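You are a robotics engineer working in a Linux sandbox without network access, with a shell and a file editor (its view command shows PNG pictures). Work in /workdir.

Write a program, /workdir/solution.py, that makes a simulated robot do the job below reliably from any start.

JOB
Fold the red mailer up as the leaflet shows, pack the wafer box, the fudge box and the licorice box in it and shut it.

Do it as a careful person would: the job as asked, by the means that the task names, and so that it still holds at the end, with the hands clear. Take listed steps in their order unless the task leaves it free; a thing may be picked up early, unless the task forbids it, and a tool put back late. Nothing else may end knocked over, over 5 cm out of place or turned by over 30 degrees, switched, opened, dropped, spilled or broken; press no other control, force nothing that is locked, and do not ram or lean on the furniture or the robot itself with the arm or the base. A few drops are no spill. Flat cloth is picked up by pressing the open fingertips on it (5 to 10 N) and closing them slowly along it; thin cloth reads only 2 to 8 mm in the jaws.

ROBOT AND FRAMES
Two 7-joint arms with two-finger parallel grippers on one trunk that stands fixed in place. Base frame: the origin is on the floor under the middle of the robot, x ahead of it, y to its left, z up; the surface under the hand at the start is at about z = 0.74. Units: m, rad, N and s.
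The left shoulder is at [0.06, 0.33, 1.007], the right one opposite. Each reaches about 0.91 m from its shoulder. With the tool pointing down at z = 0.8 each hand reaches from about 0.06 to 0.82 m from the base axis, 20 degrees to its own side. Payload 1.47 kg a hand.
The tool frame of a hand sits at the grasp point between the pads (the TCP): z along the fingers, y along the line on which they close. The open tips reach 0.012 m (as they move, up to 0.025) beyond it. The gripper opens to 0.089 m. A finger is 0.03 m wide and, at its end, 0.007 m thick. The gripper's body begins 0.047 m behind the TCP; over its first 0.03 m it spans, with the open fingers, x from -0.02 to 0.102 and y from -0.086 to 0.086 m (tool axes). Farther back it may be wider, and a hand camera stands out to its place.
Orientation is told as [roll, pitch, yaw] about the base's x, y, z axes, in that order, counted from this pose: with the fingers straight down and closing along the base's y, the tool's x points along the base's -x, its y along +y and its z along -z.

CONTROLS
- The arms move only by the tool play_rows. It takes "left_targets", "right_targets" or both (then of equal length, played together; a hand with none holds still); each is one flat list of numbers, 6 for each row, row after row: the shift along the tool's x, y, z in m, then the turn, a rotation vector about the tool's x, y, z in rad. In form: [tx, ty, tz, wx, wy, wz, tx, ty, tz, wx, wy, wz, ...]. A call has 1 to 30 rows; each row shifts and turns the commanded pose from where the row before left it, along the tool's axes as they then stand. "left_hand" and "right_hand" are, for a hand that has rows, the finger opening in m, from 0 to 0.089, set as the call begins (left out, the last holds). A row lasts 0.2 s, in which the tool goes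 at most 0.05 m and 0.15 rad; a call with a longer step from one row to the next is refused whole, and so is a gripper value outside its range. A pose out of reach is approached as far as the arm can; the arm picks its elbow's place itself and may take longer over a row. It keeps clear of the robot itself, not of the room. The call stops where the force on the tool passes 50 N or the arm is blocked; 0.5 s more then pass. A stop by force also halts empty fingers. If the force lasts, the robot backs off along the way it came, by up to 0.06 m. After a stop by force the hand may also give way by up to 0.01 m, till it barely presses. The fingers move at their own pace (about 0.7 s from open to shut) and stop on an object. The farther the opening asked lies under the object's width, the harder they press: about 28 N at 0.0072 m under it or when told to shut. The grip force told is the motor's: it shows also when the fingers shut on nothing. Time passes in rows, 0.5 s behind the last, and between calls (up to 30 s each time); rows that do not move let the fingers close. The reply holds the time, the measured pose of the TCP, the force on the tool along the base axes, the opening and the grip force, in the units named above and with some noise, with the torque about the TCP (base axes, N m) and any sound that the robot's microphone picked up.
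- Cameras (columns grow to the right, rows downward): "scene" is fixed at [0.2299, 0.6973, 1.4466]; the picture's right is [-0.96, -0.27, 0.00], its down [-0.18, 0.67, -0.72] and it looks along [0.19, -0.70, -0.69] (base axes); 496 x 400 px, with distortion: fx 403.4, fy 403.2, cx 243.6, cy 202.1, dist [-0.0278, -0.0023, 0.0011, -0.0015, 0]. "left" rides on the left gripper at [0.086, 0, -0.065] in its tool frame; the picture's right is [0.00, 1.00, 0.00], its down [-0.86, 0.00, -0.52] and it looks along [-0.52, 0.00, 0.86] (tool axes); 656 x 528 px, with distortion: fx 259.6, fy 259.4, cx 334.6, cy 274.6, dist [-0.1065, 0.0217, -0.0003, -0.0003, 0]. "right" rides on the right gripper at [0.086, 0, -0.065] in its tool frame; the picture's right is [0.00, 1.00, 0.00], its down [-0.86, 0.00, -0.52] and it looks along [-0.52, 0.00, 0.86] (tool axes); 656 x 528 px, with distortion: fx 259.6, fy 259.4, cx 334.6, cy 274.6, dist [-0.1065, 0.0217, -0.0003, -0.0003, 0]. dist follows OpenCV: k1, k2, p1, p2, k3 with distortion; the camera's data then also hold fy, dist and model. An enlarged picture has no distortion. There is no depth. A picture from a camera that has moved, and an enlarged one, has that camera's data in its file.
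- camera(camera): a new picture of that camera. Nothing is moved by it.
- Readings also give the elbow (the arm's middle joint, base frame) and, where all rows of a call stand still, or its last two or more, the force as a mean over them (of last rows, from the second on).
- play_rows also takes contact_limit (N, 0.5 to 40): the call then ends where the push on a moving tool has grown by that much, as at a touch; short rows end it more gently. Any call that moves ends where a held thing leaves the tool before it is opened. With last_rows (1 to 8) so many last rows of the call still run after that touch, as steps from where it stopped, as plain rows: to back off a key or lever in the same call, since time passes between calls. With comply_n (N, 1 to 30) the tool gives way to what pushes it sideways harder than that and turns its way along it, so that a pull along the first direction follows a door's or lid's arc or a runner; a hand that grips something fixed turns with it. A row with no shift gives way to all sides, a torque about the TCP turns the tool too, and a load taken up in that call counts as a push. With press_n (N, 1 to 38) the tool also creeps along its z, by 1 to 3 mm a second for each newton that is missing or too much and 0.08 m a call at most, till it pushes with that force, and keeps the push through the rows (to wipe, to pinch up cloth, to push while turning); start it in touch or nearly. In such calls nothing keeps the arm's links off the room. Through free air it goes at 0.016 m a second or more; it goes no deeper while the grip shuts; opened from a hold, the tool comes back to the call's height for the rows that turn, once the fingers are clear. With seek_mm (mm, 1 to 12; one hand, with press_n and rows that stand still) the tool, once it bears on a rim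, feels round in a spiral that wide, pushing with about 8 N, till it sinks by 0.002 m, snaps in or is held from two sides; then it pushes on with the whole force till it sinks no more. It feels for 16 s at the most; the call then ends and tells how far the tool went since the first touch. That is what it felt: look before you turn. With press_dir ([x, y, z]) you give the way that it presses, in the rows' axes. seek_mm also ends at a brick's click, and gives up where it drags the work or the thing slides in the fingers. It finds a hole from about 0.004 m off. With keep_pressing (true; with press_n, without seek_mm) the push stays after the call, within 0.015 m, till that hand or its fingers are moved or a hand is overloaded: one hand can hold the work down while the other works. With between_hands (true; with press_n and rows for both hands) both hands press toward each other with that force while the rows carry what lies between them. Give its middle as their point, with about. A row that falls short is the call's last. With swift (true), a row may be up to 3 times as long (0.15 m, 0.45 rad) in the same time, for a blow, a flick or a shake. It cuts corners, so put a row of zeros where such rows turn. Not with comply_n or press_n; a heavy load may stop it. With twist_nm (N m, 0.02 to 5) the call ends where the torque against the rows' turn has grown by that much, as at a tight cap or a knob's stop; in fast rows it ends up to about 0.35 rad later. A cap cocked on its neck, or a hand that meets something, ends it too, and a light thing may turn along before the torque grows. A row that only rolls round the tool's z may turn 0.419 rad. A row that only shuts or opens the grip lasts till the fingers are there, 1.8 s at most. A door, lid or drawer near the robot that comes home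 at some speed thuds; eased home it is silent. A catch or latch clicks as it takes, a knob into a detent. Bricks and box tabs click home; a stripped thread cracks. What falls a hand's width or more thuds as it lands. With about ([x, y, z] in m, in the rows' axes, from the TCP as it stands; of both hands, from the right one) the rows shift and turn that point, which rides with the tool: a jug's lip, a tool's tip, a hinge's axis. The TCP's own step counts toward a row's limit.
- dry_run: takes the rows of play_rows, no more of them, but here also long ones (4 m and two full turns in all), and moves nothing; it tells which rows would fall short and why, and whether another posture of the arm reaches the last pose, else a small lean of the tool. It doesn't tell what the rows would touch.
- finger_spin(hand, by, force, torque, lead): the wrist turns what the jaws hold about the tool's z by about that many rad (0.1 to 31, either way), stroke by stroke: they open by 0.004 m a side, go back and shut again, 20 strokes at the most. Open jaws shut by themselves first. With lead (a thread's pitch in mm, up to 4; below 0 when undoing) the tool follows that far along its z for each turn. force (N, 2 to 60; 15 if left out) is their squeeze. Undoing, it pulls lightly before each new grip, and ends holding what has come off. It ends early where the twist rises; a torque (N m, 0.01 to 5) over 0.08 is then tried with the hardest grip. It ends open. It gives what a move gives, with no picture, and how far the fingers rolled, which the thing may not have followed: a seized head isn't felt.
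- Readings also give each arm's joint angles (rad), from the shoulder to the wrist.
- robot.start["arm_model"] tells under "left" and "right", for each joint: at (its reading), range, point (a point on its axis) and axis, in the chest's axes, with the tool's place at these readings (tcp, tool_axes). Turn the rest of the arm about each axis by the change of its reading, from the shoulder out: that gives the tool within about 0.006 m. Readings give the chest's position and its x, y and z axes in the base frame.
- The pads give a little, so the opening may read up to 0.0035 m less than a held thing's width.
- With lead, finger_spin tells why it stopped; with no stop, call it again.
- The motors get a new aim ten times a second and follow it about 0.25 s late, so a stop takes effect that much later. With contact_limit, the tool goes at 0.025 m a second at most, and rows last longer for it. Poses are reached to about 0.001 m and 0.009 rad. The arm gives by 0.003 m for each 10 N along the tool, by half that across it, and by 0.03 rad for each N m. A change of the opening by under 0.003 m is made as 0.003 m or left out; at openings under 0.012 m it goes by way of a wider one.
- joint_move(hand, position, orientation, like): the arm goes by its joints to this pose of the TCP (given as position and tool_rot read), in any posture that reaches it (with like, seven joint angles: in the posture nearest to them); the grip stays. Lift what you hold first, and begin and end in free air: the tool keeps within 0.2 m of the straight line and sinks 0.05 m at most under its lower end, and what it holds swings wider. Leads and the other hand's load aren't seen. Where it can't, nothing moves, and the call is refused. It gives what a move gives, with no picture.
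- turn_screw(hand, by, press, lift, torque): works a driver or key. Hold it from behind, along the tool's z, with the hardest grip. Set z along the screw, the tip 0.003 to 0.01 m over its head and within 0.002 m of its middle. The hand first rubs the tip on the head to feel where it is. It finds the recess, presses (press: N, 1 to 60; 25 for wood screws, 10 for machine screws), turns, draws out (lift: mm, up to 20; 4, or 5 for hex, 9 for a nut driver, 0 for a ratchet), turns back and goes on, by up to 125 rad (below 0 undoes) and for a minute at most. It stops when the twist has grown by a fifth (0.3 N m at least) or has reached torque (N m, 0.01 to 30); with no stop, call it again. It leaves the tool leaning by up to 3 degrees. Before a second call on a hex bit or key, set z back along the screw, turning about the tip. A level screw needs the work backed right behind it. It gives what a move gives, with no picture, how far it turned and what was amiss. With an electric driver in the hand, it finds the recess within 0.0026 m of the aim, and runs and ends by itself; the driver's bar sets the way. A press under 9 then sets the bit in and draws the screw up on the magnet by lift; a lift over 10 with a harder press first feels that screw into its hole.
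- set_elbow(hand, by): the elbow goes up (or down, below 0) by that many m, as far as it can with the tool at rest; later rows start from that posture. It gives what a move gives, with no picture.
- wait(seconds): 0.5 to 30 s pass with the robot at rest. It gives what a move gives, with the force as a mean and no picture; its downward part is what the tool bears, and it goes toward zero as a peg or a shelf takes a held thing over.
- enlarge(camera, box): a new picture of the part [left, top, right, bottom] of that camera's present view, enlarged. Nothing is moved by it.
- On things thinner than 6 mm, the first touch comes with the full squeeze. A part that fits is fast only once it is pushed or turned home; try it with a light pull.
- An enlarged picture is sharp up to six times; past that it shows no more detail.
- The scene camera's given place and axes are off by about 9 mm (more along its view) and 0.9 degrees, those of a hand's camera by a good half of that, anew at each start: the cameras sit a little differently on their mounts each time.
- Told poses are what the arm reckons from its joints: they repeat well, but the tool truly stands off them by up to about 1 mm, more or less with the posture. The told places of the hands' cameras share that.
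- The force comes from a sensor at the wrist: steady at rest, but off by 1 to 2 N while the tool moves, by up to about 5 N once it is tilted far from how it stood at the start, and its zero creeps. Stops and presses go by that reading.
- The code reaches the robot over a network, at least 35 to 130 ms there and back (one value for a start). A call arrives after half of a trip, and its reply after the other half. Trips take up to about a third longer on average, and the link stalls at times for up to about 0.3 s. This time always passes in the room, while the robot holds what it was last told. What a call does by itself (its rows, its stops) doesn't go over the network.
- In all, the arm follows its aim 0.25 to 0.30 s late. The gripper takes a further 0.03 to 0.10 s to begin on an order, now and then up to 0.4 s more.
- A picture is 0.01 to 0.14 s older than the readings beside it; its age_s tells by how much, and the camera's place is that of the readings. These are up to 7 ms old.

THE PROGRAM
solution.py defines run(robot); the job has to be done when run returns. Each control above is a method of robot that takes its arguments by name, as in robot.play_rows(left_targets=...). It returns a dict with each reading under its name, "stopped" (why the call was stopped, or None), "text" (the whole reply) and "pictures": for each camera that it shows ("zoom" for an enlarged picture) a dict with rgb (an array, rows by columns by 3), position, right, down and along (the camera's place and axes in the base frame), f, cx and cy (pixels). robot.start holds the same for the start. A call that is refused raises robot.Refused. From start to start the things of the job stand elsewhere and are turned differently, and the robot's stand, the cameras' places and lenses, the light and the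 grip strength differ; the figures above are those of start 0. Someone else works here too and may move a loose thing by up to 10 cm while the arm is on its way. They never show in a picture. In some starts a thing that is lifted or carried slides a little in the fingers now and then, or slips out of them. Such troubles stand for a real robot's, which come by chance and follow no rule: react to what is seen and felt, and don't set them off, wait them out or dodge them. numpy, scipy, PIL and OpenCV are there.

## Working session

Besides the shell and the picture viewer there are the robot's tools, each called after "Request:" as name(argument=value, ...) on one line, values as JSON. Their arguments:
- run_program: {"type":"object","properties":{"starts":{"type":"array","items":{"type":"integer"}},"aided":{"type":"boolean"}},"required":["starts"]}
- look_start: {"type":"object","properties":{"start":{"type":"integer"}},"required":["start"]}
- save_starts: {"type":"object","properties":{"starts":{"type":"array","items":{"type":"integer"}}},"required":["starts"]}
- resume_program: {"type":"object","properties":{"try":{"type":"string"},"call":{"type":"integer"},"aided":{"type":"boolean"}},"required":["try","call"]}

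Start 0 reads:
t: 0.0
left_position: [0.451, 0.1043, 1.0384]
left_tool_rot: [0.002, 0.0, -0.001]
left_ft_force: [0.0, 0.0, 0.0]
left_wrist_torque: [0.0, 0.0, 0.0]
left_gripper_width: 0.0888
left_gripper_force: 0.1
left_joint angles: [0.48, -0.093, 0.042, 1.939, 0.003, 1.297, -2.62]
left_elbow: [0.081, 0.316, 1.304]
right_position: [0.4087, -0.2168, 1.0369]
right_tool_rot: [0.002, -0.002, 0.0]
right_ft_force: [0.0, 0.0, 0.0]
right_wrist_torque: [0.0, 0.0, 0.0]
right_gripper_width: 0.0888
right_gripper_force: 0.1
right_joint angles: [0.354, -0.382, -0.035, 2.218, -0.012, 1.304, -2.817]
right_elbow: [0.0039, -0.3531, 1.2981]
chest position: [0.0001, -0.0001, 1.007]
chest axes: [[1.0, 0.0, 0.0], [0.0, 1.0, 0.0], [0.0, 0.0, 1.0]]
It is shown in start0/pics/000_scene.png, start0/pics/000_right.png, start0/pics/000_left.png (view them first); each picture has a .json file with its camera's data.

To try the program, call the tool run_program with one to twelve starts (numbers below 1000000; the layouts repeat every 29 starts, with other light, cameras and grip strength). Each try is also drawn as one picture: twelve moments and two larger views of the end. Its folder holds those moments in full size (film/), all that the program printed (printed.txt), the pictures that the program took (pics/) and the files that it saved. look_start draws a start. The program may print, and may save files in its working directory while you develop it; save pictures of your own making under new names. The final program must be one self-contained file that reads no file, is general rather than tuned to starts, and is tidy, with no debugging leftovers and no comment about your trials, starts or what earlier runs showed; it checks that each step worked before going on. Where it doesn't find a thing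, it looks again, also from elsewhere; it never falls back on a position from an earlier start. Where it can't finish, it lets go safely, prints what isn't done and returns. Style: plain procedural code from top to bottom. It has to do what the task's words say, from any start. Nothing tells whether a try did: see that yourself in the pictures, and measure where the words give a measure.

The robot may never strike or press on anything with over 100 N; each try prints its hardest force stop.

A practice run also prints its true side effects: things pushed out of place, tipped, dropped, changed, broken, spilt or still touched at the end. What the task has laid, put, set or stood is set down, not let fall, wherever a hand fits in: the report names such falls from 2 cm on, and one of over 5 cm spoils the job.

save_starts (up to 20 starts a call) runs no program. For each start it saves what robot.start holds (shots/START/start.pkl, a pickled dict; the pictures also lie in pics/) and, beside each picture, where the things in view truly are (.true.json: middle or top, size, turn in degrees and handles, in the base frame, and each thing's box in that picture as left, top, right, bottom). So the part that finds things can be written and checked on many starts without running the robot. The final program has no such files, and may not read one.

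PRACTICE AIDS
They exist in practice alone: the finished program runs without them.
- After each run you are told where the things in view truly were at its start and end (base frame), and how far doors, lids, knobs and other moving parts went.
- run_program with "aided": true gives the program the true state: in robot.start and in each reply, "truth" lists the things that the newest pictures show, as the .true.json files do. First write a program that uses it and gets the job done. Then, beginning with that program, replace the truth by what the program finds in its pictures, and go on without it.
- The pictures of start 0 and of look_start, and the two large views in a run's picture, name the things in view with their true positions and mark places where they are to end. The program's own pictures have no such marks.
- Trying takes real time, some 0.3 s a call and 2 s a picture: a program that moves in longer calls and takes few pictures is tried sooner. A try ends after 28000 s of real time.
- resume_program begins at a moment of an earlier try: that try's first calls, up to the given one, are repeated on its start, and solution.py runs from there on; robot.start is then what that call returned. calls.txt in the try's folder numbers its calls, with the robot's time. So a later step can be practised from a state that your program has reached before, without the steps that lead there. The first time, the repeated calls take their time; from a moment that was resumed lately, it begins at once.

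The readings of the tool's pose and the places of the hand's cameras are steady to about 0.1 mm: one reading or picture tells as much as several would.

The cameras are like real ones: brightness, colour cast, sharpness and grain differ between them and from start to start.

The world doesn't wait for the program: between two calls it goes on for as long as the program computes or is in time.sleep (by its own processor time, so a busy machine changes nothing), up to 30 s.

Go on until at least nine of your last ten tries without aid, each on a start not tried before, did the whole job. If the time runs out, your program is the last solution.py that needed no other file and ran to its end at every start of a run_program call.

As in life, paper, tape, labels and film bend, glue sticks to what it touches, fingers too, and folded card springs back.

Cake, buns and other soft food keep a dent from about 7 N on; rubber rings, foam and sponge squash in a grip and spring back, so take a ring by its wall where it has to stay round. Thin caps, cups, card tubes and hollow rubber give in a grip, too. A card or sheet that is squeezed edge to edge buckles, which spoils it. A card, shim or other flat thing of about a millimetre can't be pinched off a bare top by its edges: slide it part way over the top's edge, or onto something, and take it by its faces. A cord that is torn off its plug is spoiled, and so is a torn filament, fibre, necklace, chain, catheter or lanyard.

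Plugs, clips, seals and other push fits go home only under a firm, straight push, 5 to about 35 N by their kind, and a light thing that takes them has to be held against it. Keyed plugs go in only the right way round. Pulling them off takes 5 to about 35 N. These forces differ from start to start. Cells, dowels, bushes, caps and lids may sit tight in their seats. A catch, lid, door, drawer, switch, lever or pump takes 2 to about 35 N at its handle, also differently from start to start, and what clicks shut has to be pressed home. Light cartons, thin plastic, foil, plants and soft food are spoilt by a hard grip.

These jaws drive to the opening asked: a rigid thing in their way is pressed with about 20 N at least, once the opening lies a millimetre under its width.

```bash
cd /workdir; ls -laR . | head -60; cat start0/pics/*.json
```

```text
.:
total 16
drwxr-xr-x  4 agent agent 4096 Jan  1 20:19 .
drwxr-xr-x 22 root  root  4096 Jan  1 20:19 ..
drwxr-xr-x  2 agent agent 4096 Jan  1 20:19 pics
drwxr-xr-x  3 agent agent 4096 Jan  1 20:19 start0

./pics:
total 8
drwxr-xr-x 2 agent agent 4096 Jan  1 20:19 .
drwxr-xr-x 4 agent agent 4096 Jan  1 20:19 ..

./start0:
total 12
drwxr-xr-x 3 agent agent 4096 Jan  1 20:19 .
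drwxr-xr-x 4 agent agent 4096 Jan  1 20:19 ..
drwxr-xr-x 2 agent agent 4096 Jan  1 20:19 pics

./start0/pics:
total 1184
drwxr-xr-x 2 agent agent   4096 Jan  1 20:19 .
drwxr-xr-x 3 agent agent   4096 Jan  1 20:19 ..
-rw-r--r-- 1 agent agent    274 Jan  1  1970 000_left.json
-rw-r--r-- 1 agent agent 462005 Jan  1  1970 000_left.png
-rw-r--r-- 1 agent agent    276 Jan  1  1970 000_right.json
-rw-r--r-- 1 agent agent 400641 Jan  1  1970 000_right.png
-rw-r--r-- 1 agent agent    278 Jan  1  1970 000_scene.json
-rw-r--r-- 1 agent agent 325571 Jan  1  1970 000_scene.png
{"position": [0.3638, 0.1035, 1.104], "right": [-0.0002, 1.0, 0.0011], "down": [0.8563, -0.0004, 0.5166], "along": [0.5166, 0.001, -0.8563], "f": 259.6, "cx": 334.6, "cy": 274.6, "fy": 259.4, "dist": [-0.1065, 0.0217, -0.0003, -0.0003, 0], "model": "radial", "age_s": 0.023}{"position": [0.3218, -0.2157, 1.1023], "right": [-0.0009, 1.0, 0.0018], "down": [0.8553, -0.0001, 0.5182], "along": [0.5182, 0.002, -0.8553], "f": 259.6, "cx": 334.6, "cy": 274.6, "fy": 259.4, "dist": [-0.1065, 0.0217, -0.0003, -0.0003, 0], "model": "radial", "age_s": 0.049}{"position": [0.2299, 0.6973, 1.4466], "right": [-0.9635, -0.2677, 0.0], "down": [-0.185, 0.6659, -0.7228], "along": [0.1934, -0.6964, -0.6911], "f": 403.4, "cx": 243.6, "cy": 202.1, "fy": 403.2, "dist": [-0.0278, -0.0023, 0.0011, -0.0015, 0], "model": "radial", "age_s": 0.067}
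```

View /workdir/start0/pics/000_scene.png

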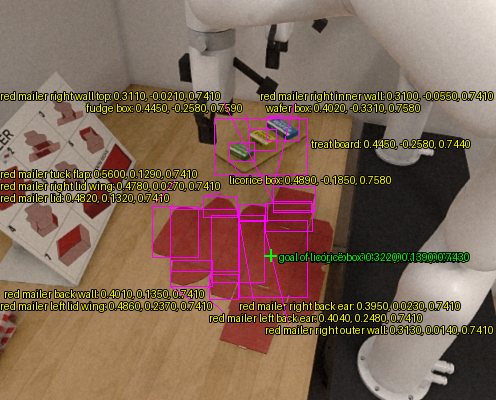

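View /workdir/start0/pics/000_left.png

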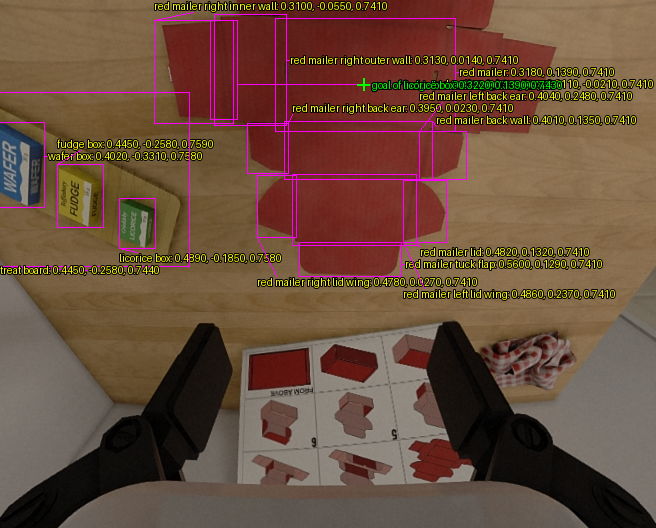

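View /workdir/start0/pics/000_right.png

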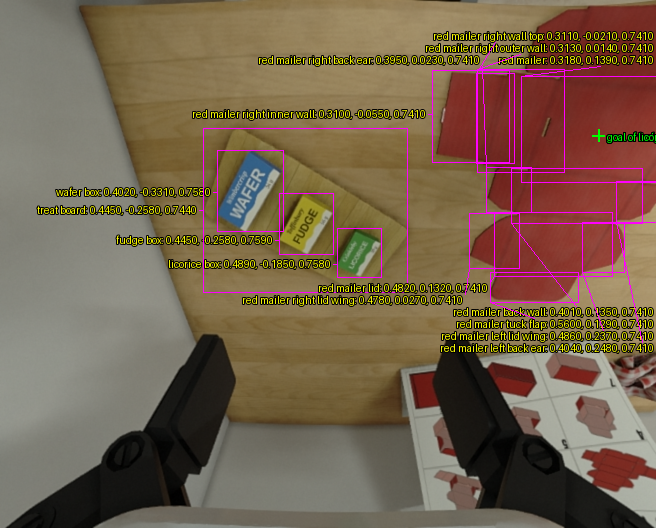

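Request:
save_starts(starts=[0,1,2,3,4,5,6,7,8,9,10,11,12,13,14,15,16,17,18,19])

```text
shots/0: start.pkl, pics/000_scene.true.json, pics/000_right.true.json, pics/000_left.true.json
shots/1: start.pkl, pics/000_scene.true.json, pics/000_right.true.json, pics/000_left.true.json
shots/2: start.pkl, pics/000_scene.true.json, pics/000_right.true.json, pics/000_left.true.json
shots/3: start.pkl, pics/000_scene.true.json, pics/000_right.true.json, pics/000_left.true.json
shots/4: start.pkl, pics/000_scene.true.json, pics/000_right.true.json, pics/000_left.true.json
shots/5: start.pkl, pics/000_scene.true.json, pics/000_right.true.json, pics/000_left.true.json
shots/6: start.pkl, pics/000_scene.true.json, pics/000_right.true.json, pics/000_left.true.json
shots/7: start.pkl, pics/000_scene.true.json, pics/000_right.true.json, pics/000_left.true.json
shots/8: start.pkl, pics/000_scene.true.json, pics/000_right.true.json, pics/000_left.true.json
shots/9: start.pkl, pics/000_scene.true.json, pics/000_right.true.json, pics/000_left.true.json
shots/10: start.pkl, pics/000_scene.true.json, pics/000_right.true.json, pics/000_left.true.json
shots/11: start.pkl, pics/000_scene.true.json, pics/000_right.true.json, pics/000_left.true.json
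shots/12: start.pkl, pics/000_scene.true.json, pics/000_right.true.json, pics/000_left.true.json
shots/13: start.pkl, pics/000_scene.true.json, pics/000_right.true.json, pics/000_left.true.json
shots/14: start.pkl, pics/000_scene.true.json, pics/000_right.true.json, pics/000_left.true.json
shots/15: start.pkl, pics/000_scene.true.json, pics/000_right.true.json, pics/000_left.true.json
shots/16: start.pkl, pics/000_scene.true.json, pics/000_right.true.json, pics/000_left.true.json
shots/17: start.pkl, pics/000_scene.true.json, pics/000_right.true.json, pics/000_left.true.json
shots/18: start.pkl, pics/000_scene.true.json, pics/000_right.true.json, pics/000_left.true.json
shots/19: start.pkl, pics/000_scene.true.json, pics/000_right.true.json, pics/000_left.true.json
```

```bash
cd /workdir; ls -R shots | head -30; nproc; free -g; python3 -c "import cv2, scipy, numpy; print(cv2.__version__, scipy.__version__, numpy.__version__)"; pip list 2>/dev/null
```

```text
shots:
0
1
10
11
12
13
14
15
16
17
18
19
2
3
4
5
6
7
8
9

shots/0:
pics
start.pkl

shots/0/pics:
000_left.json
000_left.png
000_left.true.json
2
               total        used        free      shared  buff/cache   available
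Mem:               3           0           3           0           0           3
Swap:              0           0           0
4.12.0 1.16.1 2.3.5
```

```bash
cd /workdir; cat shots/0/pics/000_scene.true.json; echo; cat shots/0/pics/000_left.true.json; echo; python3 -c "
import pickle
s=pickle.load(open('shots/0/start.pkl','rb'))
for k,v in s.items():
    if k!='pictures': print(k, v)
for k,v in s['pictures'].items(): print(k, {a:(b if a!='rgb' else b.shape) for a,b in v.items()})
"
```

```text
{"time_s": 0.0, "things": [{"name": "red mailer", "centre": [0.318, 0.139, 0.741], "size": [0.186, 0.103, 0.003], "yaw": -92.0, "tilt": 0, "foot_top_z": [0.74, 0.743], "box": [239, 220, 307, 297]}, {"name": "wafer box", "centre": [0.402, -0.331, 0.758], "size": [0.095, 0.044, 0.018], "yaw": 144.0, "tilt": 0, "foot_top_z": [0.749, 0.767], "box": [266, 117, 299, 140]}, {"name": "red mailer inside", "top": [0.322, 0.139, 0.743], "size": [0.142, 0.076], "yaw": -92.0}, {"name": "fudge box", "centre": [0.445, -0.258, 0.759], "size": [0.07, 0.044, 0.02], "yaw": 149.0, "tilt": 0, "foot_top_z": [0.749, 0.769], "box": [249, 129, 276, 150]}, {"name": "licorice box", "centre": [0.489, -0.185, 0.758], "size": [0.06, 0.04, 0.018], "yaw": 154.0, "tilt": 0, "foot_top_z": [0.749, 0.767], "box": [229, 142, 254, 161]}, {"name": "treat board", "centre": [0.445, -0.258, 0.744], "size": [0.13, 0.27, 0.009], "yaw": 149.0, "tilt": 0, "foot_top_z": [0.74, 0.749], "box": [214, 118, 307, 174]}, {"name": "red mailer lid", "centre": [0.482, 0.132, 0.741], "moves": "turns", "axis": [-0.04, -1.0, 0.0], "pivot": [0.432, 0.134, 0.741], "now": -0.0, "shut_open": [90.0, 0.0], "box": [170, 209, 238, 271]}, {"name": "red mailer back wall", "centre": [0.401, 0.135, 0.741], "moves": "turns", "axis": [-0.04, -1.0, 0.0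], "pivot": [0.369, 0.137, 0.741], "now": -0.0, "shut_open": [90.0, 0.0], "box": [211, 215, 264, 282]}, {"name": "red mailer right lid wing", "centre": [0.478, 0.027, 0.741], "handles": [[0.487, 0.004, 0.741]], "moves": "turns", "axis": [-1.0, 0.04, 0.0], "pivot": [0.477, 0.05, 0.741], "now": 0.0, "shut_open": [90.0, 0.0], "box": [203, 196, 237, 217]}, {"name": "red mailer right back ear", "centre": [0.395, 0.023, 0.741], "handles": [[0.39, 0.006, 0.741]], "moves": "turns", "axis": [-1.0, 0.04, 0.0], "pivot": [0.398, 0.046, 0.741], "now": 0.0, "shut_open": [90.0, 0.0], "box": [239, 204, 267, 221]}, {"name": "red mailer tuck flap", "centre": [0.56, 0.129, 0.741], "handles": [[0.58, 0.128, 0.741]], "moves": "turns", "axis": [-0.04, -1.0, 0.0], "pivot": [0.532, 0.13, 0.741], "now": -0.0, "shut_open": [90.0, 0.0], "box": [152, 206, 198, 257]}, {"name": "red mailer left lid wing", "centre": [0.486, 0.237, 0.741], "handles": [[0.497, 0.26, 0.741]], "moves": "turns", "axis": [1.0, -0.04, 0.0], "pivot": [0.484, 0.214, 0.741], "now": 0.0, "shut_open": [90.0, 0.0], "box": [170, 260, 212, 286]}, {"name": "red mailer left back ear", "centre": [0.404, 0.248, 0.741], "handles": [[0.401, 0.265, 0.741]], "moves": "turns", "axis": [1.0, -0.04, 0.0], "pivot": [0.405, 0.225, 0.741], "now": 0.0, "shut_open": [90.0, 0.0], "box": [209, 274, 238, 299]}, {"name": "red mailer right outer wall", "centre": [0.313, 0.014, 0.741], "moves": "turns", "axis": [-1.0, 0.04, 0.0], "pivot": [0.314, 0.046, 0.741], "now": -0.0, "shut_open": [90.0, 0.0], "box": [265, 203, 312, 231]}, {"name": "red mailer right inner wall", "centre": [0.31, -0.055, 0.741], "handles": [[0.309, -0.078, 0.741]], "moves": "turns", "axis": [-1.0, 0.04, 0.0], "pivot": [0.311, -0.024, 0.741], "now": -0.0, "shut_open": [90.0, 0.0], "box":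 [273, 186, 315, 210]}, {"name": "red mailer right wall top", "centre": [0.311, -0.021, 0.741], "moves": "turns", "axis": [-1.0, 0.04, 0.0], "pivot": [0.311, -0.017, 0.741], "now": -0.0, "shut_open": [90.0, 0.0], "box": [273, 201, 311, 212]}]}
{"time_s": 0.0, "things": [{"name": "red mailer", "centre": [0.318, 0.139, 0.741], "size": [0.186, 0.103, 0.003], "yaw": -92.0, "tilt": 0, "foot_top_z": [0.74, 0.743], "box": [275, 18, 455, 131]}, {"name": "wafer box", "centre": [0.402, -0.331, 0.758], "size": [0.095, 0.044, 0.018], "yaw": 144.0, "tilt": 0, "foot_top_z": [0.749, 0.767], "box": [-8, 122, 44, 207]}, {"name": "red mailer inside", "top": [0.322, 0.139, 0.743], "size": [0.142, 0.076], "yaw": -92.0}, {"name": "fudge box", "centre": [0.445, -0.258, 0.759], "size": [0.07, 0.044, 0.02], "yaw": 149.0, "tilt": 0, "foot_top_z": [0.749, 0.769], "box": [57, 164, 103, 227]}, {"name": "licorice box", "centre": [0.489, -0.185, 0.758], "size": [0.06, 0.04, 0.018], "yaw": 154.0, "tilt": 0, "foot_top_z": [0.749, 0.767], "box": [119, 198, 155, 248]}, {"name": "treat board", "centre": [0.445, -0.258, 0.744], "size": [0.13, 0.27, 0.009], "yaw": 149.0, "tilt": 0, "foot_top_z": [0.74, 0.749], "box": [-9, 92, 189, 266]}, {"name": "red mailer lid", "centre": [0.482, 0.132, 0.741], "moves": "turns", "axis": [-0.04, -1.0, 0.0], "pivot": [0.432, 0.134, 0.741], "now": -0.0, "shut_open": [90.0, 0.0], "box": [292, 174, 416, 245]}, {"name": "red mailer back wall", "centre": [0.401, 0.135, 0.741], "moves": "turns", "axis": [-0.04, -1.0, 0.0], "pivot": [0.369, 0.137, 0.741], "now": -0.0, "shut_open": [90.0, 0.0], "box": [284, 121, 432, 179]}, {"name": "red mailer right lid wing", "centre": [0.478, 0.027, 0.741], "handles": [[0.487, 0.004, 0.741]], "moves": "turns", "axis": [-1.0, 0.04, 0.0], "pivot":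 [0.477, 0.05, 0.741], "now": 0.0, "shut_open": [90.0, 0.0], "box": [257, 175, 296, 237]}, {"name": "red mailer right back ear", "centre": [0.395, 0.023, 0.741], "handles": [[0.39, 0.006, 0.741]], "moves": "turns", "axis": [-1.0, 0.04, 0.0], "pivot": [0.398, 0.046, 0.741], "now": 0.0, "shut_open": [90.0, 0.0], "box": [247, 123, 288, 173]}, {"name": "red mailer tuck flap", "centre": [0.56, 0.129, 0.741], "handles": [[0.58, 0.128, 0.741]], "moves": "turns", "axis": [-0.04, -1.0, 0.0], "pivot": [0.532, 0.13, 0.741], "now": -0.0, "shut_open": [90.0, 0.0], "box": [299, 242, 401, 276]}, {"name": "red mailer left lid wing", "centre": [0.486, 0.237, 0.741], "handles": [[0.497, 0.26, 0.741]], "moves": "turns", "axis": [1.0, -0.04, 0.0], "pivot": [0.484, 0.214, 0.741], "now": 0.0, "shut_open": [90.0, 0.0], "box": [403, 180, 446, 242]}, {"name": "red mailer left back ear", "centre": [0.404, 0.248, 0.741], "handles": [[0.401, 0.265, 0.741]], "moves": "turns", "axis": [1.0, -0.04, 0.0], "pivot": [0.405, 0.225, 0.741], "now": 0.0, "shut_open": [90.0, 0.0], "box": [419, 131, 466, 179]}, {"name": "red mailer right outer wall", "centre": [0.313, 0.014, 0.741], "moves": "turns", "axis": [-1.0, 0.04, 0.0], "pivot": [0.314, 0.046, 0.741], "now": -0.0, "shut_open": [90.0, 0.0], "box": [214, 14, 286, 125]}, {"name": "red mailer right inner wall", "centre": [0.31, -0.055, 0.741], "handles": [[0.309, -0.078, 0.741]], "moves": "turns", "axis": [-1.0, 0.04, 0.0], "pivot": [0.311, -0.024, 0.741], "now": -0.0, "shut_open": [90.0, 0.0], "box": [154, 20, 233, 123]}, {"name": "red mailer right wall top", "centre": [0.311, -0.021, 0.741], "moves": "turns", "axis": [-1.0, 0.04, 0.0], "pivot": [0.311, -0.017, 0.741], "now": -0.0, "shut_open": [90.0, 0.0], "box": [210, 20, 237, 119]}]}
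stopped None
text t: 0.0
left_position: [0.451, 0.1043, 1.0384]
left_tool_rot: [0.002, 0.0, -0.001]
left_ft_force: [0.0, 0.0, 0.0]
left_wrist_torque: [0.0, 0.0, 0.0]
left_gripper_width: 0.0888
left_gripper_force: 0.1
left_joint angles: [0.48, -0.093, 0.042, 1.939, 0.003, 1.297, -2.62]
left_elbow: [0.081, 0.316, 1.304]
right_position: [0.4087, -0.2168, 1.0369]
right_tool_rot: [0.002, -0.002, 0.0]
right_ft_force: [0.0, 0.0, 0.0]
right_wrist_torque: [0.0, 0.0, 0.0]
right_gripper_width: 0.0888
right_gripper_force: 0.1
right_joint angles: [0.354, -0.382, -0.035, 2.218, -0.012, 1.304, -2.817]
right_elbow: [0.0039, -0.3531, 1.2981]
chest position: [0.0001, -0.0001, 1.007]
chest axes: [[1.0, 0.0, 0.0], [0.0, 1.0, 0.0], [0.0, 0.0, 1.0]]
t 0.0
left_position [0.451, 0.1043, 1.0384]
left_tool_rot [0.002, 0.0, -0.001]
left_ft_force [0.0, 0.0, 0.0]
left_wrist_torque [0.0, 0.0, 0.0]
left_gripper_width 0.0888
left_gripper_force 0.1
left_joint angles [0.48, -0.093, 0.042, 1.939, 0.003, 1.297, -2.62]
left_elbow [0.081, 0.316, 1.304]
right_position [0.4087, -0.2168, 1.0369]
right_tool_rot [0.002, -0.002, 0.0]
right_ft_force [0.0, 0.0, 0.0]
right_wrist_torque [0.0, 0.0, 0.0]
right_gripper_width 0.0888
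right_gripper_force 0.1
right_joint angles [0.354, -0.382, -0.035, 2.218, -0.012, 1.304, -2.817]
right_elbow [0.0039, -0.3531, 1.2981]
chest position [0.0001, -0.0001, 1.007]
chest axes [[1.0, 0.0, 0.0], [0.0, 1.0, 0.0], [0.0, 0.0, 1.0]]
arm_model {'left': {'at': [0.47927, -0.09303, 0.04276, 1.93836, 0.00314, 1.2973, -2.62061], 'range': [[-3.05433, 3.05433], [-2.02458, 2.05949], [-3.05433, 3.05433], [-0.05236, 3.15905], [-3.05433, 3.05433], [-1.65806, 3.10669], [-3.05433, 3.05433]], 'point': [[0.06, 0.33, 0.0], [0.06, 0.33, 0.0], [0.0359, 0.3425, 0.2917], [0.0812, 0.3165, 0.2966], [0.3852, 0.1418, 0.2783], [0.3852, 0.1418, 0.2783], [0.4511, 0.1041, 0.1812]], 'axis': [[0.0, 0.0, -1.0], [0.4611, 0.8874, 0.0], [0.0824, -0.0428, -0.9957], [0.4984, 0.8669, 0.004], [-0.835, 0.4788, 0.2712], [0.4977, 0.8674, 0.0009], [0.0005, -0.0013, 1.0]], 'slides': [False, False, False, False, False, False, False], 'tcp': [0.451, 0.1043, 0.0314], 'tool_axes': [[-1.0, -0.0001, 0.0005], [-0.0001, 1.0, 0.0013], [-0.0005, 0.0013, -1.0]]}, 'right': {'at': [0.35465, -0.38258, -0.03473, 2.21831, -0.01169, 1.30341, -2.81696], 'range': [[-3.05433, 3.05433], [-2.02458, 2.05949], [-3.05433, 3.05433], [-0.05236, 3.15905], [-3.05433, 3.05433], [-1.65806, 3.10669], [-3.05433, 3.05433]], 'point': [[0.06, -0.33, 0.0], [0.06, -0.33, 0.0], [-0.0426, -0.368, 0.2718], [0.0037, -0.3528, 0.2914], [0.3364, -0.2415, 0.2764], [0.3364, -0.2415, 0.2764], [0.4086, -0.2169, 0.1796]], 'axis': [[0.0, 0.0, 1.0], [-0.3473, 0.9378, 0.0], [-0.3501, -0.1296, 0.9277], [-0.3168, 0.9484, 0.013], [0.9143, 0.309, -0.2621], [-0.3197, 0.9475, 0.0017], [0.0015, 0.0023, -1.0]], 'slides': [False, False, False, False, False, False, False], 'tcp': [0.4088, -0.2166, 0.0298], 'tool_axes': [[-1.0, -0.0008, -0.0015], [-0.0008, 1.0, 0.0023], [0.0015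, 0.0023, -1.0]]}}
scene {'position': array([0.2299, 0.6973, 1.4466]), 'right': array([-0.9635, -0.2677,  0.    ]), 'down': array([-0.185 ,  0.6659, -0.7228]), 'along': array([ 0.1934, -0.6964, -0.6911]), 'f': 403.4, 'cx': 243.6, 'cy': 202.1, 'fy': 403.2, 'dist': array([-0.0278, -0.0023,  0.0011, -0.0015,  0.    ]), 'model': 'radial', 'age_s': 0.067, 'rgb': (400, 496, 3)}
right {'position': array([ 0.3218, -0.2157,  1.1023]), 'right': array([-9.0e-04,  1.0e+00,  1.8e-03]), 'down': array([ 8.553e-01, -1.000e-04,  5.182e-01]), 'along': array([ 0.5182,  0.002 , -0.8553]), 'f': 259.6, 'cx': 334.6, 'cy': 274.6, 'fy': 259.4, 'dist': array([-0.1065,  0.0217, -0.0003, -0.0003,  0.    ]), 'model': 'radial', 'age_s': 0.049, 'rgb': (528, 656, 3)}
left {'position': array([0.3638, 0.1035, 1.104 ]), 'right': array([-2.0e-04,  1.0e+00,  1.1e-03]), 'down': array([ 8.563e-01, -4.000e-04,  5.166e-01]), 'along': array([ 0.5166,  0.001 , -0.8563]), 'f': 259.6, 'cx': 334.6, 'cy': 274.6, 'fy': 259.4, 'dist': array([-0.1065,  0.0217, -0.0003, -0.0003,  0.    ]), 'model': 'radial', 'age_s': 0.023, 'rgb': (528, 656, 3)}
```

Request:
save_starts(starts=[20,21,22,23,24,25,26,27,28])

```text
shots/20: start.pkl, pics/000_scene.true.json, pics/000_right.true.json, pics/000_left.true.json
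shots/21: start.pkl, pics/000_scene.true.json, pics/000_right.true.json, pics/000_left.true.json
shots/22: start.pkl, pics/000_scene.true.json, pics/000_right.true.json, pics/000_left.true.json
shots/23: start.pkl, pics/000_scene.true.json, pics/000_right.true.json, pics/000_left.true.json
shots/24: start.pkl, pics/000_scene.true.json, pics/000_right.true.json, pics/000_left.true.json
shots/25: start.pkl, pics/000_scene.true.json, pics/000_right.true.json, pics/000_left.true.json
shots/26: start.pkl, pics/000_scene.true.json, pics/000_right.true.json, pics/000_left.true.json
shots/27: start.pkl, pics/000_scene.true.json, pics/000_right.true.json, pics/000_left.true.json
shots/28: start.pkl, pics/000_scene.true.json, pics/000_right.true.json, pics/000_left.true.json
```

```bash
cd /workdir; mkdir -p tmp; python3 -c "
import json,glob
for s in range(29):
    th={}
    for c in ['scene','left','right']:
        for t in json.load(open(f'shots/{s}/pics/000_{c}.true.json'))['things']:
            th[t['name']]=t
    m=th.get('red mailer')
    print(s, m and (m['centre'],m['size'],m['yaw']), th.get('red mailer inside',{}).get('size'), [ (k[:3],th[k]['centre'][:2],th[k]['size'],th[k]['yaw']) for k in ['wafer box','fudge box','licorice box'] if k in th], [k for k in th if 'mailer' not in k and k not in ['wafer box','fudge box','licorice box','treat board']])
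"
python3 -c "
import pickle, numpy as np
from PIL import Image
ims=[]
for s in range(29):
    st=pickle.load(open(f'shots/{s}/start.pkl','rb'))
    ims.append(st['pictures']['scene']['rgb'])
    print(s, st['pictures']['scene']['position'], st['left_position'], st['right_position'], st['chest position'], st['pictures']['scene']['rgb'].shape, st['pictures']['left']['rgb'].shape, st['pictures']['left']['f'])
for k in range(3):
    sub=ims[k*12:(k+1)*12]
    while len(sub)<12: sub.append(np.zeros_like(ims[0]))
    Image.fromarray(np.vstack([np.hstack(sub[i*4:i*4+4]) for i in range(3)])).save(f'tmp/scenes{k}.png')
"
```

```text
0 ([0.318, 0.139, 0.741], [0.186, 0.103, 0.003], -92.0) [0.142, 0.076] [('waf', [0.402, -0.331], [0.095, 0.044, 0.018], 144.0), ('fud', [0.445, -0.258], [0.07, 0.044, 0.02], 149.0), ('lic', [0.489, -0.185], [0.06, 0.04, 0.018], 154.0)] []
1 ([0.559, 0.11, 0.741], [0.186, 0.103, 0.003], -39.0) [0.142, 0.076] [('waf', [0.673, -0.379], [0.095, 0.044, 0.018], -134.0), ('fud', [0.607, -0.325], [0.07, 0.044, 0.02], -129.0), ('lic', [0.542, -0.271], [0.06, 0.04, 0.018], -124.0)] []
2 ([0.526, 0.063, 0.741], [0.186, 0.103, 0.003], -37.0) [0.142, 0.076] [('waf', [0.576, -0.342], [0.095, 0.044, 0.018], -172.0), ('fud', [0.557, -0.259], [0.07, 0.044, 0.02], -167.0), ('lic', [0.538, -0.176], [0.06, 0.04, 0.018], -162.0)] []
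3 ([0.413, 0.024, 0.741], [0.186, 0.103, 0.003], -124.0) [0.142, 0.076] [('waf', [0.488, -0.306], [0.095, 0.044, 0.018], -65.0), ('fud', [0.414, -0.349], [0.07, 0.044, 0.02], -60.0), ('lic', [0.341, -0.391], [0.06, 0.04, 0.018], -55.0)] []
4 ([0.41, 0.077, 0.741], [0.186, 0.103, 0.003], -91.0) [0.142, 0.076] [('waf', [0.384, -0.244], [0.095, 0.044, 0.018], 83.0), ('fud', [0.469, -0.247], [0.07, 0.044, 0.02], 88.0), ('lic', [0.554, -0.25], [0.06, 0.04, 0.018], 93.0)] []
5 ([0.539, 0.146, 0.741], [0.186, 0.103, 0.003], -116.0) [0.142, 0.076] [('waf', [0.745, -0.31], [0.095, 0.044, 0.018], -143.0), ('fud', [0.689, -0.246], [0.07, 0.044, 0.02], -138.0), ('lic', [0.632, -0.183], [0.06, 0.04, 0.018], -133.0)] []
6 ([0.56, 0.141, 0.741], [0.186, 0.103, 0.003], -94.0) [0.142, 0.076] [('waf', [0.802, -0.266], [0.095, 0.044, 0.018], -129.0), ('fud', [0.732, -0.218], [0.07, 0.044, 0.02], -124.0), ('lic', [0.662, -0.17], [0.06, 0.04, 0.018], -119.0)] []
7 ([0.467, 0.112, 0.741], [0.186, 0.103, 0.003], -60.0) [0.142, 0.076] [('waf', [0.471, -0.223], [0.095, 0.044, 0.018], 45.0), ('fud', [0.536, -0.278], [0.07, 0.044, 0.02], 50.0), ('lic', [0.601, -0.333], [0.06, 0.04, 0.018], 55.0)] []
8 ([0.559, 0.191, 0.741], [0.186, 0.103, 0.003], -74.0) [0.142, 0.076] [('waf', [0.488, -0.17], [0.095, 0.044, 0.018], 66.0), ('fud', [0.569, -0.198], [0.07, 0.044, 0.02], 71.0), ('lic', [0.649, -0.225], [0.06, 0.04, 0.018], 76.0)] []
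9 ([0.354, 0.171, 0.741], [0.186, 0.103, 0.003], -61.0) [0.142, 0.076] [('waf', [0.315, -0.156], [0.095, 0.044, 0.018], 70.0), ('fud', [0.397, -0.177], [0.07, 0.044, 0.02], 75.0), ('lic', [0.479, -0.199], [0.06, 0.04, 0.018], 80.0)] []
10 ([0.554, 0.108, 0.741], [0.186, 0.103, 0.003], -127.0) [0.142, 0.076] [('waf', [0.63, -0.309], [0.095, 0.044, 0.018], -138.0), ('fud', [0.568, -0.252], [0.07, 0.044, 0.02], -133.0), ('lic', [0.505, -0.194], [0.06, 0.04, 0.018], -128.0)] []
11 ([0.503, 0.151, 0.741], [0.186, 0.103, 0.003], -86.0) [0.142, 0.076] [('waf', [0.504, -0.225], [0.095, 0.044, 0.018], 65.0), ('fud', [0.584, -0.254], [0.07, 0.044, 0.02], 70.0), ('lic', [0.664, -0.283], [0.06, 0.04, 0.018], 75.0)] []
12 ([0.51, 0.027, 0.741], [0.186, 0.103, 0.003], -26.0) [0.142, 0.076] [('waf', [0.567, -0.412], [0.095, 0.044, 0.018], 166.0), ('fud', [0.58, -0.328], [0.07, 0.044, 0.02], 171.0), ('lic', [0.593, -0.244], [0.06, 0.04, 0.018], 176.0)] []
13 ([0.44, 0.136, 0.741], [0.186, 0.103, 0.003], -125.0) [0.142, 0.076] [('waf', [0.385, -0.28], [0.095, 0.044, 0.018], 129.0), ('fud', [0.446, -0.221], [0.07, 0.044, 0.02], 134.0), ('lic', [0.507, -0.162], [0.06, 0.04, 0.018], 139.0)] []
14 ([0.582, 0.086, 0.741], [0.186, 0.103, 0.003], -60.0) [0.142, 0.076] [('waf', [0.618, -0.328], [0.095, 0.044, 0.018], -171.0), ('fud', [0.597, -0.245], [0.07, 0.044, 0.02], -166.0), ('lic', [0.577, -0.163], [0.06, 0.04, 0.018], -161.0)] []
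15 ([0.502, 0.178, 0.741], [0.186, 0.103, 0.003], -84.0) [0.142, 0.076] [('waf', [0.707, -0.216], [0.095, 0.044, 0.018], -80.0), ('fud', [0.625, -0.239], [0.07, 0.044, 0.02], -75.0), ('lic', [0.543, -0.261], [0.06, 0.04, 0.018], -70.0)] []
16 ([0.475, 0.156, 0.741], [0.186, 0.103, 0.003], -79.0) [0.142, 0.076] [('waf', [0.412, -0.133], [0.095, 0.044, 0.018], 69.0), ('fud', [0.493, -0.157], [0.07, 0.044, 0.02], 74.0), ('lic', [0.575, -0.181], [0.06, 0.04, 0.018], 79.0)] []
17 ([0.306, 0.197, 0.741], [0.186, 0.103, 0.003], -93.0) [0.142, 0.076] [('waf', [0.51, -0.071], [0.095, 0.044, 0.018], -42.0), ('fud', [0.459, -0.139], [0.07, 0.044, 0.02], -37.0), ('lic', [0.408, -0.207], [0.06, 0.04, 0.018], -32.0)] []
18 ([0.448, 0.173, 0.741], [0.186, 0.103, 0.003], -52.0) [0.142, 0.076] [('waf', [0.396, -0.206], [0.095, 0.044, 0.018], 106.0), ('fud', [0.475, -0.176], [0.07, 0.044, 0.02], 111.0), ('lic', [0.555, -0.147], [0.06, 0.04, 0.018], 116.0)] []
19 ([0.353, 0.152, 0.741], [0.186, 0.103, 0.003], -110.0) [0.142, 0.076] [('waf', [0.569, -0.174], [0.095, 0.044, 0.018], -101.0), ('fud', [0.485, -0.164], [0.07, 0.044, 0.02], -96.0), ('lic', [0.4, -0.155], [0.06, 0.04, 0.018], -91.0)] []
20 ([0.392, 0.153, 0.741], [0.186, 0.103, 0.003], -77.0) [0.142, 0.076] [('waf', [0.333, -0.378], [0.095, 0.044, 0.018], 145.0), ('fud', [0.376, -0.304], [0.07, 0.044, 0.02], 150.0), ('lic', [0.418, -0.231], [0.06, 0.04, 0.018], 155.0)] []
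21 ([0.356, 0.216, 0.741], [0.186, 0.103, 0.003], -83.0) [0.142, 0.076] [('waf', [0.407, -0.263], [0.095, 0.044, 0.018], 130.0), ('fud', [0.467, -0.203], [0.07, 0.044, 0.02], 135.0), ('lic', [0.527, -0.142], [0.06, 0.04, 0.018], 140.0)] []
22 ([0.447, 0.102, 0.741], [0.186, 0.103, 0.003], -69.0) [0.142, 0.076] [('waf', [0.428, -0.378], [0.095, 0.044, 0.018], 140.0), ('fud', [0.477, -0.309], [0.07, 0.044, 0.02], 145.0), ('lic', [0.526, -0.24], [0.06, 0.04, 0.018], 150.0)] []
23 ([0.366, 0.168, 0.741], [0.186, 0.103, 0.003], -117.0) [0.142, 0.076] [('waf', [0.421, -0.201], [0.095, 0.044, 0.018], 91.0), ('fud', [0.506, -0.192], [0.07, 0.044, 0.02], 96.0), ('lic', [0.59, -0.183], [0.06, 0.04, 0.018], 101.0)] []
24 ([0.433, 0.155, 0.741], [0.186, 0.103, 0.003], -118.0) [0.142, 0.076] [('waf', [0.609, -0.129], [0.095, 0.044, 0.018], -73.0), ('fud', [0.53, -0.16], [0.07, 0.044, 0.02], -68.0), ('lic', [0.451, -0.192], [0.06, 0.04, 0.018], -63.0)] []
25 ([0.461, 0.172, 0.741], [0.186, 0.103, 0.003], -137.0) [0.142, 0.076] [('waf', [0.552, -0.254], [0.095, 0.044, 0.018], -121.0), ('fud', [0.475, -0.217], [0.07, 0.044, 0.02], -116.0), ('lic', [0.399, -0.18], [0.06, 0.04, 0.018], -111.0)] []
26 ([0.557, 0.037, 0.741], [0.186, 0.103, 0.003], -125.0) [0.142, 0.076] [('waf', [0.603, -0.371], [0.095, 0.044, 0.018], -153.0), ('fud', [0.558, -0.299], [0.07, 0.044, 0.02], -148.0), ('lic', [0.512, -0.227], [0.06, 0.04, 0.018], -143.0)] []
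27 ([0.524, 0.153, 0.741], [0.186, 0.103, 0.003], -93.0) [0.142, 0.076] [('waf', [0.695, -0.252], [0.095, 0.044, 0.018], -106.0), ('fud', [0.612, -0.236], [0.07, 0.044, 0.02], -101.0), ('lic', [0.529, -0.22], [0.06, 0.04, 0.018], -96.0)] []
28 ([0.605, 0.13, 0.741], [0.186, 0.103, 0.003], -33.0) [0.142, 0.076] [('waf', [0.631, -0.169], [0.095, 0.044, 0.018], -65.0), ('fud', [0.557, -0.21], [0.07, 0.044, 0.02], -60.0), ('lic', [0.483, -0.252], [0.06, 0.04, 0.018], -55.0)] []
0 [0.2299 0.6973 1.4466] [0.451, 0.1043, 1.0384] [0.4087, -0.2168, 1.0369] [0.0001, -0.0001, 1.007] (400, 496, 3) (528, 656, 3) 259.6
1 [0.4054 0.4772 1.6088] [0.3833, 0.0804, 1.0542] [0.3887, -0.2513, 1.0835] [0.0, -0.0001, 1.0072] (400, 496, 3) (528, 656, 3) 259.6
2 [0.4424 0.627  1.4959] [0.5228, 0.1627, 0.9786] [0.3878, -0.253, 1.0826] [0.0, 0.0, 1.007] (400, 496, 3) (528, 656, 3) 259.6
3 [0.3292 0.949  1.52  ] [0.524, 0.0039, 1.0178] [0.4062, -0.4583, 0.9933] [-0.0, -0.0001, 1.0069] (400, 496, 3) (528, 656, 3) 259.6
4 [0.3433 0.6072 1.5224] [0.4535, 0.0915, 1.0129] [0.4473, -0.2904, 1.0262] [0.0001, 0.0002, 1.0072] (400, 496, 3) (528, 656, 3) 259.6
5 [0.337  0.4666 1.5908] [0.4443, 0.1294, 1.0518] [0.3964, -0.2373, 1.0816] [0.0001, -0.0002, 1.0071] (400, 496, 3) (528, 656, 3) 259.6
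6 [0.2196 0.8663 1.7512] [0.4433, 0.1336, 1.0485] [0.3938, -0.243, 1.0524] [0.0, 0.0, 1.0069] (400, 496, 3) (528, 656, 3) 259.6
7 [-0.1829  0.9169  2.0529] [0.4461, 0.1239, 1.0544] [0.4455, -0.2944, 1.0097] [0.0001, 0.0003, 1.0069] (400, 496, 3) (528, 656, 3) 259.6
8 [0.0854 0.6866 1.3416] [0.438, 0.149, 1.0163] [0.5026, -0.1933, 0.9774] [0.0002, 0.0001, 1.0067] (400, 496, 3) (528, 656, 3) 259.6
9 [0.3208 0.7378 1.4598] [0.4212, 0.1912, 1.0706] [0.4215, -0.1915, 1.08] [-0.0, -0.0, 1.0069] (400, 496, 3) (528, 656, 3) 259.6
10 [0.3516 0.5436 1.4975] [0.4526, 0.0966, 1.0429] [0.4342, -0.3111, 1.0112] [0.0001, -0.0001, 1.0071] (400, 496, 3) (528, 656, 3) 259.6
11 [0.1354 1.3786 1.6746] [0.4492, 0.1114, 1.0467] [0.3968, -0.2394, 1.038] [0.0001, -0.0001, 1.0069] (400, 496, 3) (528, 656, 3) 259.6
12 [-0.1054  0.7727  1.519 ] [0.4886, 0.1083, 1.0139] [0.3963, -0.3514, 1.076] [-0.0001, 0.0001, 1.0069] (400, 496, 3) (528, 656, 3) 259.6
13 [0.3119 0.7072 1.4454] [0.4382, 0.1465, 1.0193] [0.3932, -0.2435, 1.0528] [0.0, -0.0001, 1.0067] (400, 496, 3) (528, 656, 3) 259.6
14 [0.3742 0.5137 1.5567] [0.45, 0.1109, 0.9869] [0.4157, -0.2032, 1.0708] [0.0, 0.0001, 1.0071] (400, 496, 3) (528, 656, 3) 259.6
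15 [0.4063 1.1997 2.0431] [0.3646, 0.1428, 1.0801] [0.4683, -0.2569, 1.0245] [0.0, -0.0001, 1.007] (400, 496, 3) (528, 656, 3) 259.6
16 [0.1705 0.7502 1.376 ] [0.4195, 0.1955, 1.0685] [0.4135, -0.2075, 1.0439] [-0.0001, -0.0, 1.007] (400, 496, 3) (528, 656, 3) 259.6
17 [0.1966 0.78   1.3796] [0.423, 0.1871, 1.0142] [0.5133, -0.2315, 0.9952] [0.0, -0.0, 1.0072] (400, 496, 3) (528, 656, 3) 259.6
18 [0.1762 0.7096 1.4118] [0.4089, 0.2171, 1.0414] [0.4317, -0.1665, 1.0032] [-0.0001, 0.0, 1.0069] (400, 496, 3) (528, 656, 3) 259.6
19 [0.2038 0.7696 1.3339] [0.493, 0.2045, 0.9961] [0.502, -0.1747, 0.9856] [0.0001, 0.0, 1.007] (400, 496, 3) (528, 656, 3) 259.6
20 [0.0938 0.6953 1.4015] [0.4478, 0.1153, 0.9967] [0.4623, -0.3501, 0.9768] [0.0001, -0.0002, 1.0071] (400, 496, 3) (528, 656, 3) 259.6
21 [-0.2551  0.8536  1.6274] [0.4332, 0.1626, 0.9931] [0.4163, -0.2029, 1.0147] [0.0002, -0.0, 1.007] (400, 496, 3) (528, 656, 3) 259.6
22 [0.0318 0.8977 1.5729] [0.45, 0.1087, 1.0075] [0.5398, -0.3475, 1.0102] [-0.0, 0.0, 1.007] (400, 496, 3) (528, 656, 3) 259.6
23 [0.3405 0.0746 1.7289] [0.518, 0.2315, 0.9951] [0.4192, -0.1962, 1.0601] [-0.0002, -0.0002, 1.0069] (400, 496, 3) (528, 656, 3) 259.6
24 [0.4665 0.7981 1.3765] [0.4356, 0.155, 1.0158] [0.4885, -0.2156, 0.9981] [0.0, -0.0, 1.0071] (400, 496, 3) (528, 656, 3) 259.6
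25 [0.1942 0.5458 1.5063] [0.4308, 0.1694, 1.004] [0.4182, -0.1977, 1.0394] [0.0001, 0.0001, 1.007] (400, 496, 3) (528, 656, 3) 259.6
26 [0.1518 0.5737 1.8268] [0.4584, 0.065, 0.9823] [0.5206, -0.3975, 0.9768] [0.0, 0.0, 1.0068] (400, 496, 3) (528, 656, 3) 259.6
27 [0.4074 0.6131 1.5751] [0.4367, 0.1528, 1.0496] [0.4882, -0.2166, 0.9937] [0.0002, 0.0001, 1.0068] (400, 496, 3) (528, 656, 3) 259.6
28 [0.3427 0.7696 1.3627] [0.5345, 0.2056, 0.9879] [0.4244, -0.1849, 1.0782] [-0.0001, 0.0003, 1.0069] (400, 496, 3) (528, 656, 3) 259.6
```

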